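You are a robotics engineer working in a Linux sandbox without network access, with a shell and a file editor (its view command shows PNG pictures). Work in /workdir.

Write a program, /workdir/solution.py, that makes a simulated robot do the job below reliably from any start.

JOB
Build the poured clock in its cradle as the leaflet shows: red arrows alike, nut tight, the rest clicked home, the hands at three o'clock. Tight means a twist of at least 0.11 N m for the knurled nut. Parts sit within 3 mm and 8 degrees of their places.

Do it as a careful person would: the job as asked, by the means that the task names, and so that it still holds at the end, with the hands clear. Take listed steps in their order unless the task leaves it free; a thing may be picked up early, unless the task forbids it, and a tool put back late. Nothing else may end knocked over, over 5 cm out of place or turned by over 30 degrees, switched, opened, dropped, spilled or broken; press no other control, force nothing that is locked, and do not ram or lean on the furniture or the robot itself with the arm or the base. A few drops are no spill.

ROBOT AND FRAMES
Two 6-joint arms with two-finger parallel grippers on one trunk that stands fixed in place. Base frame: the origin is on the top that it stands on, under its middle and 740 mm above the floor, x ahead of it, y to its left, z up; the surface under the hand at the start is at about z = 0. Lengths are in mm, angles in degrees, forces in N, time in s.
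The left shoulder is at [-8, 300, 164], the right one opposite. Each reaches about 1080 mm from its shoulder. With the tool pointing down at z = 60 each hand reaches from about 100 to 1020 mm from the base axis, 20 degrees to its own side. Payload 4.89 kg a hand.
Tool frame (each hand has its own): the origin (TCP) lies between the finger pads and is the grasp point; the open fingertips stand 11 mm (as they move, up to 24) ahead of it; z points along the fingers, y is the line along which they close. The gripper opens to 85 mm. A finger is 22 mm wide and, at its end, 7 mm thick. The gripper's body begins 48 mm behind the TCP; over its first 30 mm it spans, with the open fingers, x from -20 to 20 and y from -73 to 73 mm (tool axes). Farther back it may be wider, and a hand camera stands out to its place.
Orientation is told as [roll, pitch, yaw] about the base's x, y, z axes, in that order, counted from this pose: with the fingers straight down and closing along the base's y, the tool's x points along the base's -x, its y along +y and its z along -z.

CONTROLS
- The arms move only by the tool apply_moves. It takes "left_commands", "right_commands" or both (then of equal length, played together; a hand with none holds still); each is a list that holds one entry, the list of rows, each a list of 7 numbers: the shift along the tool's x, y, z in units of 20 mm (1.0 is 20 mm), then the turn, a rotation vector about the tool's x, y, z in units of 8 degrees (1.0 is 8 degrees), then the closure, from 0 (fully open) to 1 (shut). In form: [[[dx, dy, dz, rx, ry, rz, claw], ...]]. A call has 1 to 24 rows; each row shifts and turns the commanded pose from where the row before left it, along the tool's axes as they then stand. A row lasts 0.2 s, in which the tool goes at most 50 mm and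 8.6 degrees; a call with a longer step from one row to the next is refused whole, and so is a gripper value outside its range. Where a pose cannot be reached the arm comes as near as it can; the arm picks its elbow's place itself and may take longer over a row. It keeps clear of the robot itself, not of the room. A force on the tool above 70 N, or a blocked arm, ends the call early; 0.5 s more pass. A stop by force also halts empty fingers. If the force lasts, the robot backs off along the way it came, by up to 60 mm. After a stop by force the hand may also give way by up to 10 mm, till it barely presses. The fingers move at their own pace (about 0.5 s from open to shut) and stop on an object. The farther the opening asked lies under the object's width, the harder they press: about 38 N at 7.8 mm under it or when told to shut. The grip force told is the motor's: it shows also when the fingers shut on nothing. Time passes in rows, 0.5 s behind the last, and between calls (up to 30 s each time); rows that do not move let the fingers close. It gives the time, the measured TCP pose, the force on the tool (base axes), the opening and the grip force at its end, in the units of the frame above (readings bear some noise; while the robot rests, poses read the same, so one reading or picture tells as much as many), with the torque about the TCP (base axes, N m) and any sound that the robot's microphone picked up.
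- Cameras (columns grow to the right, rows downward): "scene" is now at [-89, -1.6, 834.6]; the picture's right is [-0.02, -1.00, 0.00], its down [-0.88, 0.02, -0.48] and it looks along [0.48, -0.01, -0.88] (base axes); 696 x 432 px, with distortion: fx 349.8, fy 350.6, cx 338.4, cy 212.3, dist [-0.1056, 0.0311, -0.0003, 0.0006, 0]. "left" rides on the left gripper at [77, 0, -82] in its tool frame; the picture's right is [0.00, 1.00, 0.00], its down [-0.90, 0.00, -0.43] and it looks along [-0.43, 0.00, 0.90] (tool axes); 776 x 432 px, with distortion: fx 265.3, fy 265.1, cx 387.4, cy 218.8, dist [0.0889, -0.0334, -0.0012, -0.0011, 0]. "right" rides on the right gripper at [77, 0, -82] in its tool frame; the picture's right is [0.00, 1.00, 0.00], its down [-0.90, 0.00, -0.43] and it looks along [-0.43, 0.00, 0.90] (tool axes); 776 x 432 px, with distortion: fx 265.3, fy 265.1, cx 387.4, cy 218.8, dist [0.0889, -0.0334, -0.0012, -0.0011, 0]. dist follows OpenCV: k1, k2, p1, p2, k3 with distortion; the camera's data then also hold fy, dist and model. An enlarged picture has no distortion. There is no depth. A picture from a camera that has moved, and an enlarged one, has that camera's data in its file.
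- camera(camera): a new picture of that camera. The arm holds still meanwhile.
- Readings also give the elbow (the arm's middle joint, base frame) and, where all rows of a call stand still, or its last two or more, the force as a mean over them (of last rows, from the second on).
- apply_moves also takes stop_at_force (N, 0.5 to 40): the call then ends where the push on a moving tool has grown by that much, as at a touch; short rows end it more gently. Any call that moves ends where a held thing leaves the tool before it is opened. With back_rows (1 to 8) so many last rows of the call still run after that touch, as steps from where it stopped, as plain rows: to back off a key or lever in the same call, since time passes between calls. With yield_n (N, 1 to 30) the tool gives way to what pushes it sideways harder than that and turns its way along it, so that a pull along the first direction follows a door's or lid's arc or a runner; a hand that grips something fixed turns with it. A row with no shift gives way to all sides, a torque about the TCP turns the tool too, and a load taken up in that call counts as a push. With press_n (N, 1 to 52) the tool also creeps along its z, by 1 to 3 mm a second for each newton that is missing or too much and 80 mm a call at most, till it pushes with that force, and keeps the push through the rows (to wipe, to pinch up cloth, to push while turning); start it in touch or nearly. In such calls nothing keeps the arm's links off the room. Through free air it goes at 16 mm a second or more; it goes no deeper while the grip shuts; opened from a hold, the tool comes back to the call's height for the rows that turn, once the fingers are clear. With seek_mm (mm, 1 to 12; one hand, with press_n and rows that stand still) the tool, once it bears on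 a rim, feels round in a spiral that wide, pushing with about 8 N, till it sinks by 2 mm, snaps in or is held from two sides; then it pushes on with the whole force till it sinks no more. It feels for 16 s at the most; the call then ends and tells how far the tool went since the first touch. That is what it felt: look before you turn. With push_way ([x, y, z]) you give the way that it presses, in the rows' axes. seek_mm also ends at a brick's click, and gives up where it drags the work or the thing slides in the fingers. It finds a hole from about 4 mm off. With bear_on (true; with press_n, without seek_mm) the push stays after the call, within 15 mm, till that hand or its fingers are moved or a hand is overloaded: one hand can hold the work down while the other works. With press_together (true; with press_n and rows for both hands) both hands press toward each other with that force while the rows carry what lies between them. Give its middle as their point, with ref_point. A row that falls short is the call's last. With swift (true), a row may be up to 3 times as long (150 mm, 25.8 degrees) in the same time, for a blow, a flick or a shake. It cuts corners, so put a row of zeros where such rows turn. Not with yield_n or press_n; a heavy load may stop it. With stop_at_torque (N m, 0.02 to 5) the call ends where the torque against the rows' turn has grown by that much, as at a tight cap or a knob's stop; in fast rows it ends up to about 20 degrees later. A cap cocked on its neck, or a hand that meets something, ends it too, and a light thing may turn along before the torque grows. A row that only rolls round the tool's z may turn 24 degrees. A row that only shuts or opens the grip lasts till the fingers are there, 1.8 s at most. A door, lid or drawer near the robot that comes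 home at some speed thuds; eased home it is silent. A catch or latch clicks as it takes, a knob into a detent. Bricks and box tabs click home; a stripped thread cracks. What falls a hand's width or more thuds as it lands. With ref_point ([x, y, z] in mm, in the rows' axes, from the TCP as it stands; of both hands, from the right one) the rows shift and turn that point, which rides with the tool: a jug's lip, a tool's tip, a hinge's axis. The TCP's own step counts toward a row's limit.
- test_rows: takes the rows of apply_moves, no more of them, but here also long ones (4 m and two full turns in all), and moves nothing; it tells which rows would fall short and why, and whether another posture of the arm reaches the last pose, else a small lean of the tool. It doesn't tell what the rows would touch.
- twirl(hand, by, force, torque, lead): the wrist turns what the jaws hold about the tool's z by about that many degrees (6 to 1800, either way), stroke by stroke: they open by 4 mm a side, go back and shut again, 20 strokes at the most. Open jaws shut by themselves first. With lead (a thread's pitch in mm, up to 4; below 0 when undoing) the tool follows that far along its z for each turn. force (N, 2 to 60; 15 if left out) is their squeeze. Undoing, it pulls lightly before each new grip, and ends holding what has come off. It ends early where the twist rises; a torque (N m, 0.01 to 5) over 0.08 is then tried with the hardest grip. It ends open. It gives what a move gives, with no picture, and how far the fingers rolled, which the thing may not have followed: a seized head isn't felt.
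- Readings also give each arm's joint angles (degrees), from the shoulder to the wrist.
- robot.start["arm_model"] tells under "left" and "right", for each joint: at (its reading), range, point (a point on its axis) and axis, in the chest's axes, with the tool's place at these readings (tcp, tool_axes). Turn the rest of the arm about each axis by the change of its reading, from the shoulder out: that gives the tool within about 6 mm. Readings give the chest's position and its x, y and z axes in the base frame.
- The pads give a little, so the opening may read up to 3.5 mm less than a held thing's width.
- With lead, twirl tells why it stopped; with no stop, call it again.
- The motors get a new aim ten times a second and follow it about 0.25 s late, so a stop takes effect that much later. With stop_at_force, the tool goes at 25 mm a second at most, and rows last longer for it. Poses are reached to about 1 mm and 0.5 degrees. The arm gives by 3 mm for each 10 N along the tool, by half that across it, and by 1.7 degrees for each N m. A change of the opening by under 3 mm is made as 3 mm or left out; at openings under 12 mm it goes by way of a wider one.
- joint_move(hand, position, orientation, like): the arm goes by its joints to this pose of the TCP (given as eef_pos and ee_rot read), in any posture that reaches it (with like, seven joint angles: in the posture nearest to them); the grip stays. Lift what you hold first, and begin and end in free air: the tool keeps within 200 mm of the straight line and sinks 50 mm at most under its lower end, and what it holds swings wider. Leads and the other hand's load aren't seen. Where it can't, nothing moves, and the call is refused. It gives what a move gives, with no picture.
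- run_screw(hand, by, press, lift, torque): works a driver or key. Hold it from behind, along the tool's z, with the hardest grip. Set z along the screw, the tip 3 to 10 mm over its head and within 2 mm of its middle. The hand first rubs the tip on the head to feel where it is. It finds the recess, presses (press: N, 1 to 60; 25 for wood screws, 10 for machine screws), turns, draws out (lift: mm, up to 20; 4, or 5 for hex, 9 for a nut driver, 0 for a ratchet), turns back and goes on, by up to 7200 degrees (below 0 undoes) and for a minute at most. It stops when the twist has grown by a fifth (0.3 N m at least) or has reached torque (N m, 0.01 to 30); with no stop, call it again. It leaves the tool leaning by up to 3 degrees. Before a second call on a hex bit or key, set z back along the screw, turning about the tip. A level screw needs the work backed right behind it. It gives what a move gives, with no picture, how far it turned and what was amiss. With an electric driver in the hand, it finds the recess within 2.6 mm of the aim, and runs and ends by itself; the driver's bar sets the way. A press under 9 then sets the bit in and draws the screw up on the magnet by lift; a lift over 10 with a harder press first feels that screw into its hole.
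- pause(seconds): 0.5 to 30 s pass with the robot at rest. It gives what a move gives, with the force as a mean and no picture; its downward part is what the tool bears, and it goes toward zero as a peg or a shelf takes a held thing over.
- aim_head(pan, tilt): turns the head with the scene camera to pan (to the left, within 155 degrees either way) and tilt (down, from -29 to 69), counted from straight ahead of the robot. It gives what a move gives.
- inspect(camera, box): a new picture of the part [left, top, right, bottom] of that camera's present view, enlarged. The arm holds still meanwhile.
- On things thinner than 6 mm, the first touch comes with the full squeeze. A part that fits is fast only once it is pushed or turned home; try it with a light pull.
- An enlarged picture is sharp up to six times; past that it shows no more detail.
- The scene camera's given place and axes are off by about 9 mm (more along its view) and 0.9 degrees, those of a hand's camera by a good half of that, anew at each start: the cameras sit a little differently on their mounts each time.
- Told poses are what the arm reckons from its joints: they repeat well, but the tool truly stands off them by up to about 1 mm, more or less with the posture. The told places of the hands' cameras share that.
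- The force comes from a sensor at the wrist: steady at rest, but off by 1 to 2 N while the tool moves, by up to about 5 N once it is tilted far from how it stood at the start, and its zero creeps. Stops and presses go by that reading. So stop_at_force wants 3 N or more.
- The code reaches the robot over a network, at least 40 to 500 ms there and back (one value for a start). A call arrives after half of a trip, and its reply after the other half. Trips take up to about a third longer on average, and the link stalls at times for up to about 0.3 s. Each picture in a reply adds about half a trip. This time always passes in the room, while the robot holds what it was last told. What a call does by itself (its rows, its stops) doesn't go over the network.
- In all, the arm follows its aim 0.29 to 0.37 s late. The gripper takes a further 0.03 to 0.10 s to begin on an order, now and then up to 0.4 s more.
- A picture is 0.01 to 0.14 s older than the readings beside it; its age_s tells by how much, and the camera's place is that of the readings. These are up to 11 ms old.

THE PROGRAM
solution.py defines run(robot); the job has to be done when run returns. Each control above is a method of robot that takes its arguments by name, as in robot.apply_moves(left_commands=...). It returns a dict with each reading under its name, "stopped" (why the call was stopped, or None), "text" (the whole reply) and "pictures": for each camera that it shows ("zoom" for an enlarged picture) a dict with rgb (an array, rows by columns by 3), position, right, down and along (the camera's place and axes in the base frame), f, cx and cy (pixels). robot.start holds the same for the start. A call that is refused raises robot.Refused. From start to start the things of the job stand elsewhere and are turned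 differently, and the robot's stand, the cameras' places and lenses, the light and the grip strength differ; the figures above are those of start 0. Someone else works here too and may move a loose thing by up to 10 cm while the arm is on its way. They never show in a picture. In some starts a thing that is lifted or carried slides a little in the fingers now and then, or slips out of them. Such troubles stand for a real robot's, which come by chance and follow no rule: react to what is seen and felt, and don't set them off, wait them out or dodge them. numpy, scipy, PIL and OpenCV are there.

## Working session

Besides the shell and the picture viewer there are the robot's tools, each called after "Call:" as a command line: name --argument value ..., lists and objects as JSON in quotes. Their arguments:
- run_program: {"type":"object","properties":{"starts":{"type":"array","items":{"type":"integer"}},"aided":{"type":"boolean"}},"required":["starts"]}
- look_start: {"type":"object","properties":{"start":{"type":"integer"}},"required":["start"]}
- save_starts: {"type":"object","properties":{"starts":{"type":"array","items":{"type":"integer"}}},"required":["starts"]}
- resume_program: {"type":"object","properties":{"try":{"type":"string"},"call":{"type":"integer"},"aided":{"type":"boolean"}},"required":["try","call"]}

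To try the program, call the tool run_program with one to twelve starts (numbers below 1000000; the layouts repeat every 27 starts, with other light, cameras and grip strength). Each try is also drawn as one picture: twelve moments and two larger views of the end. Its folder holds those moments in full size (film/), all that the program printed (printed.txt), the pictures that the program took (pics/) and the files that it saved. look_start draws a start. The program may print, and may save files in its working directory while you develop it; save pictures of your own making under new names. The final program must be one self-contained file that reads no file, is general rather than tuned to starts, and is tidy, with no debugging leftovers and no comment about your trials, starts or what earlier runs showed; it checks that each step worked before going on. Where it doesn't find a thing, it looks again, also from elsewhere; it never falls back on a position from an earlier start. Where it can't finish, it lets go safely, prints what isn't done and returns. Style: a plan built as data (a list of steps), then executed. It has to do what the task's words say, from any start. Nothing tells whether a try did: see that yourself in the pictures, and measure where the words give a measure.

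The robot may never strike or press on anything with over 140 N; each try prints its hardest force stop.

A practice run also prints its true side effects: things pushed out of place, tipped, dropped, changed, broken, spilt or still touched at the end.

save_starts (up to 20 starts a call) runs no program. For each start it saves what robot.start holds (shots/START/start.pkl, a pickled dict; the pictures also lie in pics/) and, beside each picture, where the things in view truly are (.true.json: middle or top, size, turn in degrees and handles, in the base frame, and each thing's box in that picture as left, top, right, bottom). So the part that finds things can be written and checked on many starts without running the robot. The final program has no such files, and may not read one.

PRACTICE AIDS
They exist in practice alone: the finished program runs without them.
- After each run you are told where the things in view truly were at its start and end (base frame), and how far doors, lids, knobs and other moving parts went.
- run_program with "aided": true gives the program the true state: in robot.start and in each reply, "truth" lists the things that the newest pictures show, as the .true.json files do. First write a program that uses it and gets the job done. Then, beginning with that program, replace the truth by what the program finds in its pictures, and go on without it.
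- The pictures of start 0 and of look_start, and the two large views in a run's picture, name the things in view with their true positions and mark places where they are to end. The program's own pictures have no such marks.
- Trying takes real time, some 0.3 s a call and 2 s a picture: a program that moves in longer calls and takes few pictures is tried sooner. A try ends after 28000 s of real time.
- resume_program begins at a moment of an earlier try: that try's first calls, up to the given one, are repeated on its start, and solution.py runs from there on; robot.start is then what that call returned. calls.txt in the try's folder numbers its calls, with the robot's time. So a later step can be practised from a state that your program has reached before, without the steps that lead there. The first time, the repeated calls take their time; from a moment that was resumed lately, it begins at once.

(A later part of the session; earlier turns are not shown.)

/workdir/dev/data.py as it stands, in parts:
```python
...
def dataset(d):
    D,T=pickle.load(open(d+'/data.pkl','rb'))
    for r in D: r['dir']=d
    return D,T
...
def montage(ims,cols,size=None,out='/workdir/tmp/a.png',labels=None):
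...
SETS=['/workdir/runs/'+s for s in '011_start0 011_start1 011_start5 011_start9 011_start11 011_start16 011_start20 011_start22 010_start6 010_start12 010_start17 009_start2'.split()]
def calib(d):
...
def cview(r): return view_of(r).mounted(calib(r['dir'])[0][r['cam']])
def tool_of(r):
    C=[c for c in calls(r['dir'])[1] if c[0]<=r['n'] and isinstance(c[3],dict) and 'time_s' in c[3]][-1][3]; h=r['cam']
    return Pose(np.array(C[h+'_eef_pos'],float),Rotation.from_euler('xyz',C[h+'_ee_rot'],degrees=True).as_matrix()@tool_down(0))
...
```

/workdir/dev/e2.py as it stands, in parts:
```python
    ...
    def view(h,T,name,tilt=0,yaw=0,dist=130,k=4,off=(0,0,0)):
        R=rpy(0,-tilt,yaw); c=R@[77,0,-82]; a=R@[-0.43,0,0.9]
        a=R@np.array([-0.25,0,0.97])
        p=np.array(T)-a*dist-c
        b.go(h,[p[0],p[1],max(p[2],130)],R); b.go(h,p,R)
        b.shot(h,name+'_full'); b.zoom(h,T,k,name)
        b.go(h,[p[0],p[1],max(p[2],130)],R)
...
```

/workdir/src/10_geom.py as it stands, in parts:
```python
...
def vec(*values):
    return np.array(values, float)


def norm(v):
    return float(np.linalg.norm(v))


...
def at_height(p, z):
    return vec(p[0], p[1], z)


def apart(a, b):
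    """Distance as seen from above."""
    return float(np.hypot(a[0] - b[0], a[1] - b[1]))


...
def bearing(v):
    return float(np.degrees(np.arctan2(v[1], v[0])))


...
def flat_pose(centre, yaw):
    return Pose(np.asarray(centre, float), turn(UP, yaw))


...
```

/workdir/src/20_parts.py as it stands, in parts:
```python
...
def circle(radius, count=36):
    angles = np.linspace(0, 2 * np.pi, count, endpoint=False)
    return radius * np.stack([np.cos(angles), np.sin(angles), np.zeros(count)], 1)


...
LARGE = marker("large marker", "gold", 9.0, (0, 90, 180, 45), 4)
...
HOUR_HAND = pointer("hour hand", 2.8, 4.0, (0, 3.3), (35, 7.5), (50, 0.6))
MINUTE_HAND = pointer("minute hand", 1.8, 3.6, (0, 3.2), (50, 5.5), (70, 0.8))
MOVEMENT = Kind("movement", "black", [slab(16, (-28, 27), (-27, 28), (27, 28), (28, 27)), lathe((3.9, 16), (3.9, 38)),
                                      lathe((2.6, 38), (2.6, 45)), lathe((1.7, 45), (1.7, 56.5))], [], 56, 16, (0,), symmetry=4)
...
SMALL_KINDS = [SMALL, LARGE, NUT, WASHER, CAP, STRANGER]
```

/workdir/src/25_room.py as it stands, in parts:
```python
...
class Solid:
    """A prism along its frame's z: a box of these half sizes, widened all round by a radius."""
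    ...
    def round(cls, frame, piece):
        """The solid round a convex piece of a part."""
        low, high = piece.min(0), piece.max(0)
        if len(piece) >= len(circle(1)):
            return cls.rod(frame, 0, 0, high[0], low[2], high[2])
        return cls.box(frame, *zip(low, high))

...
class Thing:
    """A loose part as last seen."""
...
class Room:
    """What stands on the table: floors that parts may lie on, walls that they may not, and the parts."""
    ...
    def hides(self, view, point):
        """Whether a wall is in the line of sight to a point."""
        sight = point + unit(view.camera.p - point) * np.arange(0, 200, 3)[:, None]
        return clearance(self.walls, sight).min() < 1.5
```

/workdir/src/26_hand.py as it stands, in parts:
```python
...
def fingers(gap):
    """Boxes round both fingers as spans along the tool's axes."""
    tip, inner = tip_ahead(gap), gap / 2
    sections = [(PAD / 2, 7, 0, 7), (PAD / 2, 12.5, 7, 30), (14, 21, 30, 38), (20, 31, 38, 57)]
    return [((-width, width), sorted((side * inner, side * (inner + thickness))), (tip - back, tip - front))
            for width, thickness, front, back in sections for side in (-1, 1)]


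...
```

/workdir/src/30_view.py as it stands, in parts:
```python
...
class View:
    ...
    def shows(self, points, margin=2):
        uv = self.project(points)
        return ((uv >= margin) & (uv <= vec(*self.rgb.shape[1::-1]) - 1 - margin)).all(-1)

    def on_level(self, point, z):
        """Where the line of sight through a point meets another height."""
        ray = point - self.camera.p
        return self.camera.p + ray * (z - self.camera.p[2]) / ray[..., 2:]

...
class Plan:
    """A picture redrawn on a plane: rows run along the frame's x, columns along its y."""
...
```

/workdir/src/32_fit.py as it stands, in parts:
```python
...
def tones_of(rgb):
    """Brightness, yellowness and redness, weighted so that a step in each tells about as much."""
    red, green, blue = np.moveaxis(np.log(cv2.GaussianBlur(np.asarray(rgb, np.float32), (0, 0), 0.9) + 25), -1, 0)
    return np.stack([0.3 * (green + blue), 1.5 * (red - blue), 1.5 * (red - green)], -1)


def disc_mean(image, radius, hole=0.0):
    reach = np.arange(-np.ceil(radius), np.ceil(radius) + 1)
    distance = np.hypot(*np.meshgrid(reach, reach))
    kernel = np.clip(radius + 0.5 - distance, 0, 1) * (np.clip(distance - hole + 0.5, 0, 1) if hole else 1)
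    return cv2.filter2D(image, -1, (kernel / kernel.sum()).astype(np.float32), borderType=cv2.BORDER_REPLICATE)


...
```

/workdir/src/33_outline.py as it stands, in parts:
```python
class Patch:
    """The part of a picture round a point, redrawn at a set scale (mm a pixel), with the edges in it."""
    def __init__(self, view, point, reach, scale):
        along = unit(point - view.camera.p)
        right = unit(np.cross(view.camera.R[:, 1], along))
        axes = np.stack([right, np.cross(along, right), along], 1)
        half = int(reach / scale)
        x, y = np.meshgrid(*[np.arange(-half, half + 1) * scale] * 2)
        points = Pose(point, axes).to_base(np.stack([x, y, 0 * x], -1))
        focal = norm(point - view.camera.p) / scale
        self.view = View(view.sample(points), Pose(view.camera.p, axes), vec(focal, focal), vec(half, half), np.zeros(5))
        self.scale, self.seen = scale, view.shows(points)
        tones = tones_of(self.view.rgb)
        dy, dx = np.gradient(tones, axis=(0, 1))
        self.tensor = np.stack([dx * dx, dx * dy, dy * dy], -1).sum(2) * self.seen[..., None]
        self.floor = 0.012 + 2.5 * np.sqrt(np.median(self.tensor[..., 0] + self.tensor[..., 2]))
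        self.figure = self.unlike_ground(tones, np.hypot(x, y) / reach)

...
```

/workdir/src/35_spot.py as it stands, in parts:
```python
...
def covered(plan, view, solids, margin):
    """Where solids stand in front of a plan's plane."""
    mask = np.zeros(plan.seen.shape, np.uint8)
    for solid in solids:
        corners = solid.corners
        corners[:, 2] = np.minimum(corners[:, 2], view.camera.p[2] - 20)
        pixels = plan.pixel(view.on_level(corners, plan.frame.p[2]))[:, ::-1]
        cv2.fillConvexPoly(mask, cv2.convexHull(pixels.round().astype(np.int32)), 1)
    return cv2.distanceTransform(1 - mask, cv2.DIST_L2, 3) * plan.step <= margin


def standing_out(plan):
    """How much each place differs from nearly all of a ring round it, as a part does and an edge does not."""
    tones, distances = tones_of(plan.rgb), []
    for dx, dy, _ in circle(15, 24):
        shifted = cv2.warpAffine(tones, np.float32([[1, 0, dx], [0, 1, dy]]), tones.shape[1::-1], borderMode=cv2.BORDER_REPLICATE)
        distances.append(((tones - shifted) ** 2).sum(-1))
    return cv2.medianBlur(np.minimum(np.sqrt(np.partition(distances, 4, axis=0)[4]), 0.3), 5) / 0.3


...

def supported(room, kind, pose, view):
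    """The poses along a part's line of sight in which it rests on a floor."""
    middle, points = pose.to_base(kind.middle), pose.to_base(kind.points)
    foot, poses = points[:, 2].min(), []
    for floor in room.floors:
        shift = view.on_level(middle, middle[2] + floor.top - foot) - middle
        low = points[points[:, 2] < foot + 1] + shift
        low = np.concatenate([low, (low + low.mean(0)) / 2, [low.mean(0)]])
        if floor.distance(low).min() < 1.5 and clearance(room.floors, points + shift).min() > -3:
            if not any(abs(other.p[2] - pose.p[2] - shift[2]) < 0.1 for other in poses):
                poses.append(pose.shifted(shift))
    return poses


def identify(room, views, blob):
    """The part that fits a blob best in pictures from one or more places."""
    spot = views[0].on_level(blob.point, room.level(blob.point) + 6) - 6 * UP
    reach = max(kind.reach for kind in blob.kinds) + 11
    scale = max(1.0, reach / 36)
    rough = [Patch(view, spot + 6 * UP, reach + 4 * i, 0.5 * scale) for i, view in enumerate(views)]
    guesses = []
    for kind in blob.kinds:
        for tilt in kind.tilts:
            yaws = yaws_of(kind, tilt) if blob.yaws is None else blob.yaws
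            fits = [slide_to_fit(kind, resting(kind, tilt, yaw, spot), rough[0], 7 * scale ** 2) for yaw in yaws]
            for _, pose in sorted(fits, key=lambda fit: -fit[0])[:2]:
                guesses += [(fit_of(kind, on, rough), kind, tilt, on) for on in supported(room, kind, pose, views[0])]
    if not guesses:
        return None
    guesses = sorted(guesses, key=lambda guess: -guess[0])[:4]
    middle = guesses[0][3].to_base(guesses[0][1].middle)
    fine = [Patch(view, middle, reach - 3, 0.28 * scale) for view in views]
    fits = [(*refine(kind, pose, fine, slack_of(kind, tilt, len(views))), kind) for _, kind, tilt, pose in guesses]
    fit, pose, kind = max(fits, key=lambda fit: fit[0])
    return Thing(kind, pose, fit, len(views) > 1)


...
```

View /workdir/tmp/a.png

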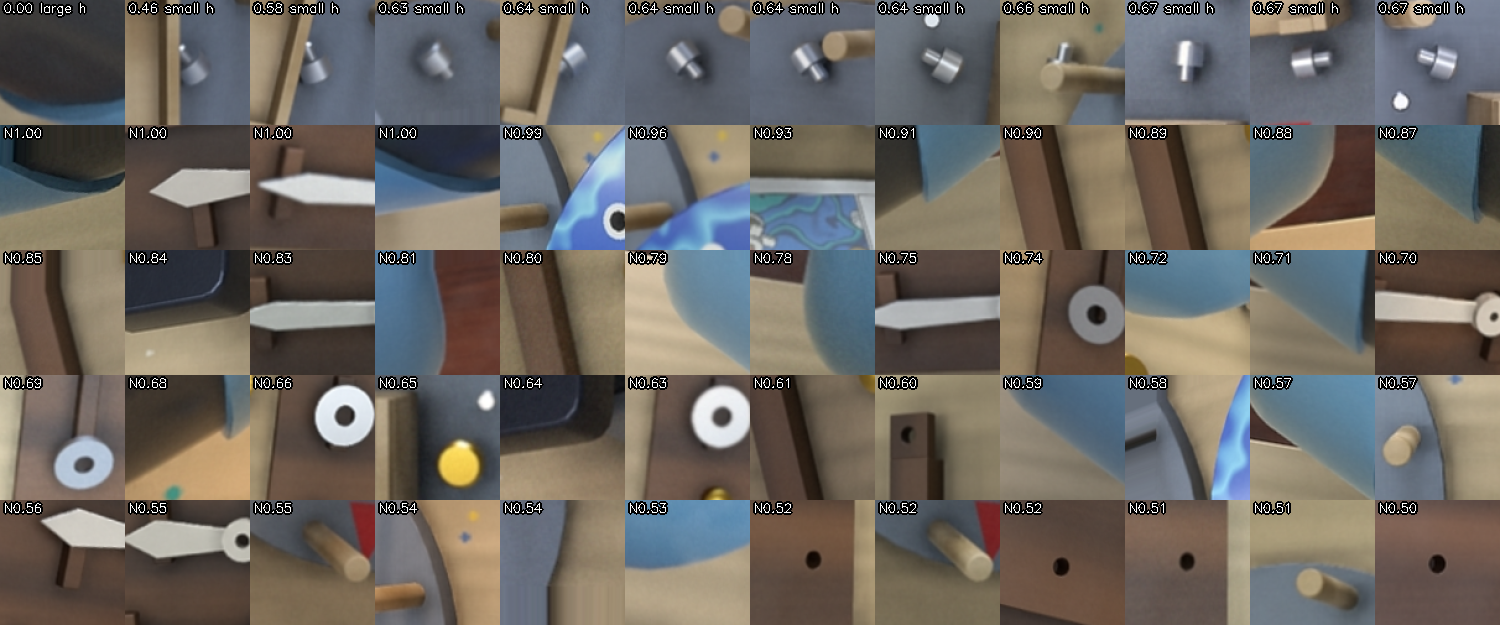

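```bash
cd /workdir && python3 - <<'E'
p='/workdir/src/35_spot.py'; s=open(p).read()
a=s.index('def standing_out'); b=s.index('def supported')
s=s[:a]+'''def standing_out(tones):
    """From 0 to 1: how much each place differs from nearly all of a ring round it, as a part does and an edge does not."""
    distances = []
    for dx, dy, _ in circle(15, 24):
        shifted = cv2.warpAffine(tones, np.float32([[1, 0, dx], [0, 1, dy]]), tones.shape[1::-1], borderMode=cv2.BORDER_REPLICATE)
        distances.append(((tones - shifted) ** 2).sum(-1))
    return cv2.medianBlur(np.minimum(np.sqrt(np.partition(distances, 4, axis=0)[4]), 0.3), 5) / 0.3


@dataclass
class Blob:
    """Something that may be a part: where its line of sight passes, what it could be, and along which way it lies."""

    point: np.ndarray
    kinds: list
    yaws: list = None


class Sweep:
    """A picture of the table searched for places that have the size and the colour of a part."""

    def __init__(self, view, centre, solids):
        self.view = view
        self.plan = Plan(view, flat_pose(at_height(centre, centre[2] + 8), 0), 260, 1.2)
        self.free = (cv2.erode(self.plan.seen.astype(np.uint8), np.ones((7, 7))) > 0) & ~covered(self.plan, view, solids, 2)
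        self.tones = tones_of(self.plan.rgb)
        table = np.percentile(self.tones[self.plan.seen], (75, 60, 40), axis=0).diagonal()
        bright, yellow, red = np.moveaxis(self.tones - table, -1, 0)
        self.gold = (yellow > 0.2) & (red < 0.6 * yellow)
        self.black = (bright < -0.3) & (red < 0.02) & (yellow < -0.2)
        pale = (bright > -0.45) & (yellow > -1.15) & (red < 0.06)
        self.unusual = standing_out(self.tones) * (self.gold | pale)

    def cell(self, point):
        pixel = self.plan.pixel(self.view.on_level(point, self.plan.frame.p[2])).round().astype(int)
        return tuple(np.clip(pixel, 0, np.array(self.free.shape) - 1))

    def peak(self, response, least):
        cell = np.unravel_index(response.argmax(), response.shape)
        return cell if response[cell] > least else None

    def hide(self, solids):
        self.free &= ~covered(self.plan, self.view, solids, 3)

    def blobs(self):
        """Yields, for one place after the other, the blobs that it could belong to."""
        tried = np.ones(self.free.shape, bool)
        while (cell := self.peak(tried * disc_mean(np.float32(self.black & self.free), 26, 8), 0.5)) is not None:
            yield [Blob(self.plan.points[cell], [MOVEMENT])]
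            tried &= np.linalg.norm(self.plan.points - self.plan.points[cell], axis=-1) > 60
        tried[:] = True
        while (cell := self.peak(tried * self.strength(), 0.5)) is not None:
            yield self.blobs_at(cell)
            tried &= np.linalg.norm(self.plan.points - self.plan.points[cell], axis=-1) > 12

    def strength(self):
        unusual = np.float32(self.unusual * self.free)
        return disc_mean(unusual, 4.5) + 0.1 * disc_mean(unusual, 8)

    def blobs_at(self, cell):
        near = np.linalg.norm(self.plan.points - self.plan.points[cell], axis=-1) < 7
        gold = self.gold[near].mean() > 0.2
        small = Blob(self.plan.points[cell], [kind for kind in SMALL_KINDS if (kind.colour == "gold") == gold])
        alike = np.linalg.norm(self.tones - np.percentile(self.tones[near], (80, 30, 30), axis=0).diagonal(), axis=-1) < 0.3
        labels = cv2.connectedComponents(alike.astype(np.uint8))[1]
        points = self.plan.points[labels == np.bincount(labels[near], alike[near]).argmax()]
        axes = np.linalg.svd(points - points.mean(0), full_matrices=False)[2]
        along = points @ axes[0]
        if gold or len(axes) < 3 or not 50 < np.ptp(along) < 105 or np.ptp(points @ axes[1]) > 26:
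            return [small]
        yaws = bearing(axes[0]) + np.add.outer((0, 180), np.arange(-6, 7, 3)).ravel()
        return [Blob(points[[along.argmin(), along.argmax()]].mean(0), [HOUR_HAND, MINUTE_HAND], yaws), small]


'''+s[b:]
open(p,'w').write(s)
E
cat > tmp/t.py <<'E'
exec(open('/workdir/dev/data.py').read())
import time
ims=[];pos=[];neg=[];col=[];nm=0
class A: 
    def __init__(s,b): s.base=b
for d in SETS[:11]:
    D,T=dataset(d); m,rack=calib(d); cr=flat_pose(at_height(rack.p+vec(45,220,0),0),0)
    room=Room(rack,cr,[A(vec(60,420,0)),A(vec(60,-420,0))])
    room.face=flat_pose(at_height([t for t in T if 'face' in t['name']][0]['centre'],69),0)
    P=[t for t in T if any(k in t['name'] for k in('marker','nut','cap','washer','hand','movem'))]
    mv=[t for t in T if 'movem' in t['name']][0]; mv=Thing(MOVEMENT,flat_pose(at_height(mv['centre'],0),mv['yaw']))
    for r in D:
        if r['tag'] not in('survey',): continue
        v=cview(r); t0=time.time(); tool=tool_of(r)
        sw=Sweep(v,vec(*r['target'],0),room.walls+[room.arrow]+[Solid.box(tool,*b) for b in fingers(r['gap'])])
        C=[]
        for b in sw.blobs():
            C.append((b[0].point,sw.strength()[sw.cell(b[-1].point)],b))
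            if b[0].kinds[0] is MOVEMENT: sw.hide(mv.solids)
            if len(b)>1: 
                fr=flat_pose(b[0].point,b[0].yaws[2]); sw.hide([Solid.box(fr,(-44,44),(-8,8),(0,0))])
        used=set()
        for t in P:
            c=vec(*t['centre']); 
            if 'movem' in t['name']: c[2]=10
            g=v.on_level(c,8); near=[(-apart(p,g),x,i) for i,(p,x,b) in enumerate(C) if apart(p,g)<(48 if 'hand' in t['name'] else 14)]
            used|={n[2] for n in near}
            if not v.shows(c,14) or room.hides(v,c) or np.abs(c[:2]-r['target']).max()>250: continue
            if 'movem' not in t['name'] or not near: pos.append((max(near)[1] if near else 0,t['name'][:7],v,c))
            if near:
                p,x,b=C[max(near)[2]]; col.append((t['name'][:8],b[0].kinds[0].name[:5],round(apart(b[0].point,g)/4)*4))
        neg+=[(x+(b[0].kinds[0] is MOVEMENT)*2,v,p) for i,(p,x,b) in enumerate(C) if i not in used and b[0].kinds[0].colour not in('gold','white')]
print(time.time()-t0,len(pos),len(neg),sum(n[0]>=2 for n in neg))
import collections; print(sorted(collections.Counter(col).items()))
pos.sort(key=lambda a:a[0]); neg.sort(key=lambda a:-a[0])
neg=neg[::max(1,len(neg)//36)][:36]
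montage([Patch(v,c,35,0.5).view.rgb for x,n,v,c in pos[:24]]+[Patch(v,c,35,0.5).view.rgb for x,v,c in neg],12,(125,125),labels=[f'{x:.2f} {n}' for x,n,v,c in pos[:24]]+[f'N{x:.2f}' for x,v,c in neg])
E
python3 tmp/t.py
```

```text
0.6256914138793945 406 682 59
[(('centre c', 'large', 0), 4), (('clock mo', 'movem', 0), 11), (('clock mo', 'movem', 4), 11), (('corner c', 'large', 0), 4), (('dial was', 'small', 0), 10), (('dial was', 'small', 4), 7), (('dial was', 'small', 8), 5), (('knurled ', 'large', 0), 10), (('knurled ', 'large', 4), 9), (('knurled ', 'large', 8), 3), (('large ho', 'large', 0), 51), (('large ho', 'large', 4), 54), (('large ho', 'large', 8), 1), (('large ho', 'movem', 8), 1), (('large ho', 'small', 0), 3), (('long min', 'hour ', 0), 4), (('short ho', 'hour ', 0), 11), (('short ho', 'hour ', 4), 1), (('small ho', 'small', 0), 102), (('small ho', 'small', 4), 103), (('small ho', 'small', 8), 2)]<string>:862: RuntimeWarning: overflow encountered in multiply
```

View /workdir/tmp/a.png

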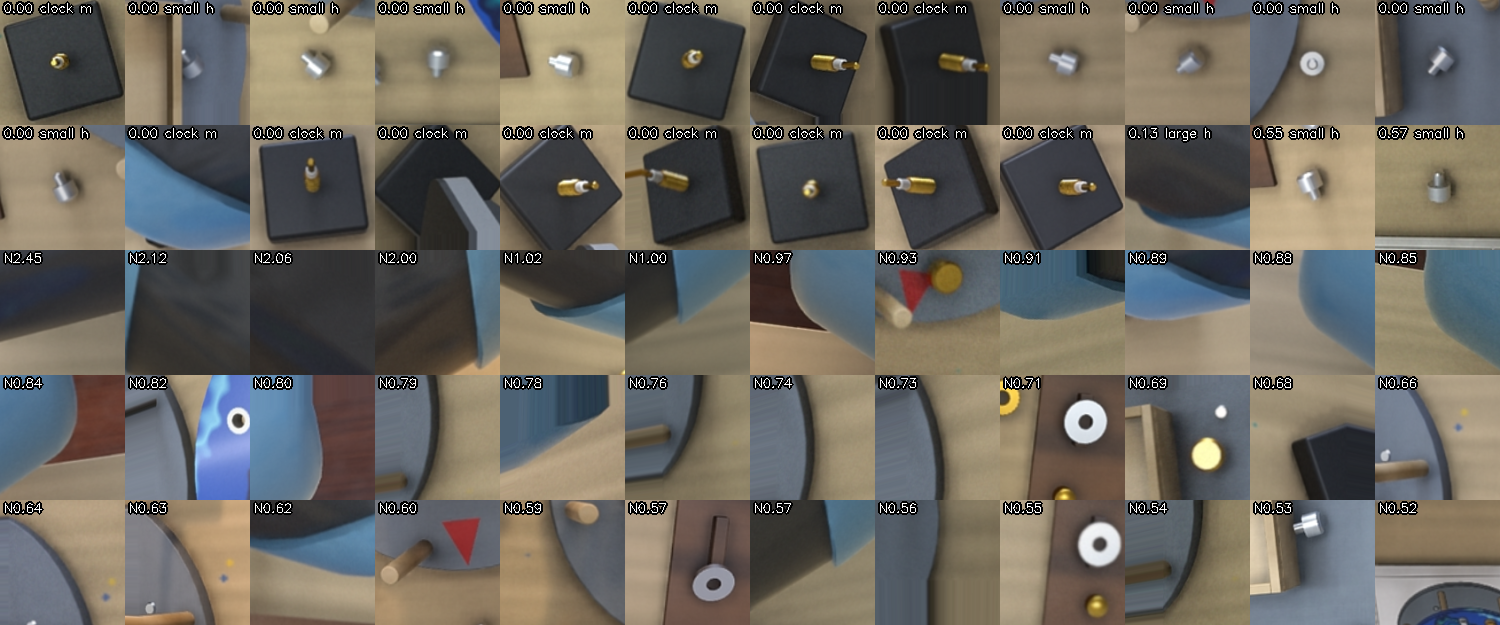

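```bash
cd /workdir && cat > tmp/t2.py <<'E'
exec(open('/workdir/dev/data.py').read())
import collections
class A: 
    def __init__(s,b): s.base=b
S=collections.defaultdict(list)
for d in SETS[:11]:
    D,T=dataset(d); m,rack=calib(d); cr=flat_pose(at_height(rack.p+vec(45,220,0),0),0)
    room=Room(rack,cr,[A(vec(60,420,0)),A(vec(60,-420,0))])
    room.face=flat_pose(at_height([t for t in T if 'face' in t['name']][0]['centre'],69),0)
    for r in D:
        if r['tag'] not in('survey',): continue
        v=cview(r); pl=Plan(v,flat_pose(vec(*r['target'],8),0),260,2.4); tones=tones_of(pl.rgb)
        bare=pl.seen&~covered(pl,v,room.walls+room.stands,5); tb=np.median(tones[bare],0); S['table'].append(tb)
        P=[(t['name'],vec(*t['centre'])) for t in T if any(k in t['name'] for k in('marker','nut','cap','washer','hand','movem','rail'))]+[('plate',cr.p+vec(-60,0,9)),('rack',rack.p+vec(20,0,0))]
        for n,c in P:
            if 'movem' in n: c=at_height(c,16)+vec(14,0,0)
            if not v.shows(c,24) or room.hides(v,c): continue
            x=tones_of(Patch(v,c,4,0.8).view.rgb).reshape(-1,3)-tb; S[n].append(np.median(x,0))
for n,a in S.items(): a=np.array(a); print(n[:12].ljust(12),len(a),*[np.percentile(a[:,k],(0,3,50,97,100)) for k in range(3)])
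E
python3 tmp/t2.py
```

```text
Traceback (most recent call last):
  File "/workdir/tmp/t2.py", line 18, in <module>
    x=tones_of(Patch(v,c,4,0.8).view.rgb).reshape(-1,3)-tb; S[n].append(np.median(x,0))
               ~~~~~^^^^^^^^^^^
  File "<string>", line 594, in __init__
  File "<string>", line 600, in unlike_ground
ValueError: slice step cannot be zero
```

```bash
cd /workdir && sed -i 's/Patch(v,c,4,0.8).view.rgb/Plan(v,flat_pose(c,0),4,0.8).rgb/' tmp/t2.py && python3 tmp/t2.py
```

```text
table        110 [2.85 2.89 3.01 3.15 3.21] [0.27 0.3  0.41 0.58 0.64] [0.06 0.07 0.14 0.23 0.25]
small hour m 221 [-0.16 -0.11  0.07  0.26  0.38] [-0.84 -0.6  -0.47 -0.35 -0.2 ] [-0.39 -0.22 -0.16 -0.11 -0.05]
clock moveme 32 [-0.6  -0.56 -0.38 -0.24  0.12] [-1.13 -0.71 -0.52 -0.47 -0.46] [-0.6  -0.27 -0.17 -0.16 -0.15]
large hour m 109 [-0.54 -0.47 -0.22  0.23  0.32] [-0.37  0.01  0.98  1.08  1.15] [-0.2  -0.13  0.13  0.18  0.19]
plate        22 [-0.16 -0.16 -0.07  0.    0.01] [-0.76 -0.74 -0.63 -0.55 -0.55] [-0.29 -0.28 -0.22 -0.2  -0.2 ]
dial washer  22 [-0.41 -0.36 -0.2  -0.05  0.02] [-0.59 -0.58 -0.46 -0.32 -0.25] [-0.2  -0.19 -0.14 -0.09 -0.07]
knurled nut  24 [-0.53 -0.53 -0.4  -0.26 -0.23] [0.43 0.5  0.69 0.96 0.96] [0.04 0.04 0.11 0.16 0.18]
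rack         44 [-0.36 -0.35 -0.29 -0.21 -0.19] [-0.21 -0.21 -0.11 -0.03 -0.03] [0.01 0.02 0.06 0.09 0.12]
short hour h 12 [0.2  0.21 0.24 0.28 0.28] [-0.41 -0.41 -0.4  -0.33 -0.3 ] [-0.16 -0.15 -0.15 -0.09 -0.07]
centre cap   4 [-0.27 -0.27 -0.24 -0.23 -0.23] [0.94 0.94 0.97 1.01 1.01] [0.13 0.13 0.14 0.15 0.15]
long minute  4 [0.2  0.2  0.23 0.26 0.26] [-0.41 -0.41 -0.4  -0.38 -0.38] [-0.15 -0.15 -0.14 -0.14 -0.14]
corner cap   4 [-0.23 -0.23 -0.2  -0.18 -0.18] [1.01 1.01 1.01 1.04 1.04] [0.13 0.13 0.13 0.14 0.14]
long frame r 1 [-0.32 -0.32 -0.32 -0.32 -0.32] [0.12 0.12 0.12 0.12 0.12] [0.17 0.17 0.17 0.17 0.17]
```

```bash
cd /workdir && python3 - <<'E'
p='/workdir/src/35_spot.py'; s=open(p).read()
a=s.index('class Sweep'); b=s.index('    def cell(')
s=s[:a]+'''class Sweep:
    """A picture of the table searched for places that have the size and the colour of a part."""

    def __init__(self, view, centre, walls, stands):
        self.view = view
        self.plan = Plan(view, flat_pose(at_height(centre, centre[2] + 8), 0), 260, 1.2)
        self.free = (cv2.erode(self.plan.seen.astype(np.uint8), np.ones((7, 7))) > 0) & ~covered(self.plan, view, walls, 2)
        self.tones = tones_of(self.plan.rgb)
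        bare = self.free & ~covered(self.plan, view, stands, 5)
        bright, yellow, red = np.moveaxis(self.tones - np.median(self.tones[bare if bare.any() else self.plan.seen], 0), -1, 0)
        self.black = np.float32((bright < -0.18) & (yellow < -0.3))
        pale = (yellow > -0.9) & (bright > -0.5) & ((yellow < -0.18) & (red < -0.02) | (bright > 0.12))
        self.unusual = standing_out(self.tones) * (pale | (yellow > 0.15))

'''+s[b:]
a=s.index('        tried = np.ones'); b=s.index('    def strength')
s=s[:a]+'''        boxes = disc_mean(self.black * self.free, 22, 6) - disc_mean(self.black, 50, 42)
        while (cell := self.peak(boxes, 0.5)) is not None:
            yield [Blob(self.plan.points[cell], [MOVEMENT])]
            boxes *= self.away_from(cell) > 60
        untried = np.ones(self.free.shape, bool)
        while (cell := self.peak(untried * self.strength(), 0.5)) is not None:
            yield self.long_blob(cell) + [Blob(self.plan.points[cell], SMALL_KINDS)]
            untried &= self.away_from(cell) > 14

    def away_from(self, cell):
        return np.linalg.norm(self.plan.points - self.plan.points[cell], axis=-1)

'''+s[b:]
a=s.index('    def blobs_at'); b=s.index('def supported')
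s=s[:a]+'''    def long_blob(self, cell):
        """The pale stretch that a place belongs to, if it is as long and as narrow as a hand of the clock."""
        near = self.away_from(cell) < 7
        alike = np.linalg.norm(self.tones - np.percentile(self.tones[near], (80, 30, 30), axis=0).diagonal(), axis=-1) < 0.25
        labels = cv2.connectedComponents(alike.astype(np.uint8))[1]
        points = self.plan.points[labels == np.bincount(labels[near], alike[near]).argmax()]
        axes = np.linalg.eigh(np.cov(points.T, bias=True))[1].T
        along = points @ axes[2]
        if not 50 < np.ptp(along) < 105 or np.ptp(points @ axes[1]) > 26:
            return []
        yaws = bearing(axes[2]) + np.add.outer((0, 180), np.arange(-6, 7, 3)).ravel()
        return [Blob(points[[along.argmin(), along.argmax()]].mean(0), [HOUR_HAND, MINUTE_HAND], yaws)]


'''+s[b:]
s=s.replace('''    guesses = []
    for kind in blob.kinds:
''','''    gold = any(patch.gold > 0.15 for patch in rough)
    guesses = []
    for kind in [kind for kind in blob.kinds if kind not in SMALL_KINDS or (kind.colour == "gold") == gold]:
''')
s=s.replace('''    return cv2.distanceTransform(1 - mask, cv2.DIST_L2, 3) * plan.step <= margin''','''    return cv2.distanceTransform(1 - mask, cv2.DIST_L2, 3) <= margin / plan.step''')
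open(p,'w').write(s)
p='/workdir/src/33_outline.py'; s=open(p).read()
s=s.replace('''        self.figure = self''','''        self.gold = float(np.mean(tones[np.hypot(x, y) < 7, 1] > 0.85))
        self.figure = self''')
open(p,'w').write(s)
p='/workdir/tmp/t.py'; s=open(p).read()
s=s.replace("for b in fingers(r['gap'])])","for b in fingers(r['gap'])],room.stands)")
s=s.replace("""            if len(b)>1:""","""            if len(b)==1 and b[0].kinds is SMALL_KINDS and sw.tones[sw.cell(b[0].point)][1]>0.85: b[0].kinds=[LARGE]; sw.hide([Solid.rod(flat_pose(b[0].point,0),0,0,9,0,0)])
            if len(b)>1:""")
open(p,'w').write(s)
E
python3 tmp/t.py
```

```text
0.33327674865722656 396 712 11
[(('centre c', 'large', 0), 4), (('clock mo', 'movem', 0), 3), (('clock mo', 'movem', 4), 28), (('clock mo', 'movem', 8), 1), (('corner c', 'large', 0), 4), (('dial was', 'small', 0), 13), (('dial was', 'small', 4), 6), (('dial was', 'small', 8), 3), (('knurled ', 'large', 0), 2), (('knurled ', 'large', 4), 12), (('knurled ', 'large', 8), 3), (('knurled ', 'small', 0), 5), (('large ho', 'large', 0), 55), (('large ho', 'large', 4), 43), (('large ho', 'large', 8), 1), (('large ho', 'small', 0), 7), (('large ho', 'small', 4), 2), (('large ho', 'small', 8), 1), (('long min', 'hour ', 0), 4), (('short ho', 'hour ', 0), 10), (('short ho', 'hour ', 4), 2), (('small ho', 'small', 0), 94), (('small ho', 'small', 4), 119), (('small ho', 'small', 8), 2)]
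```

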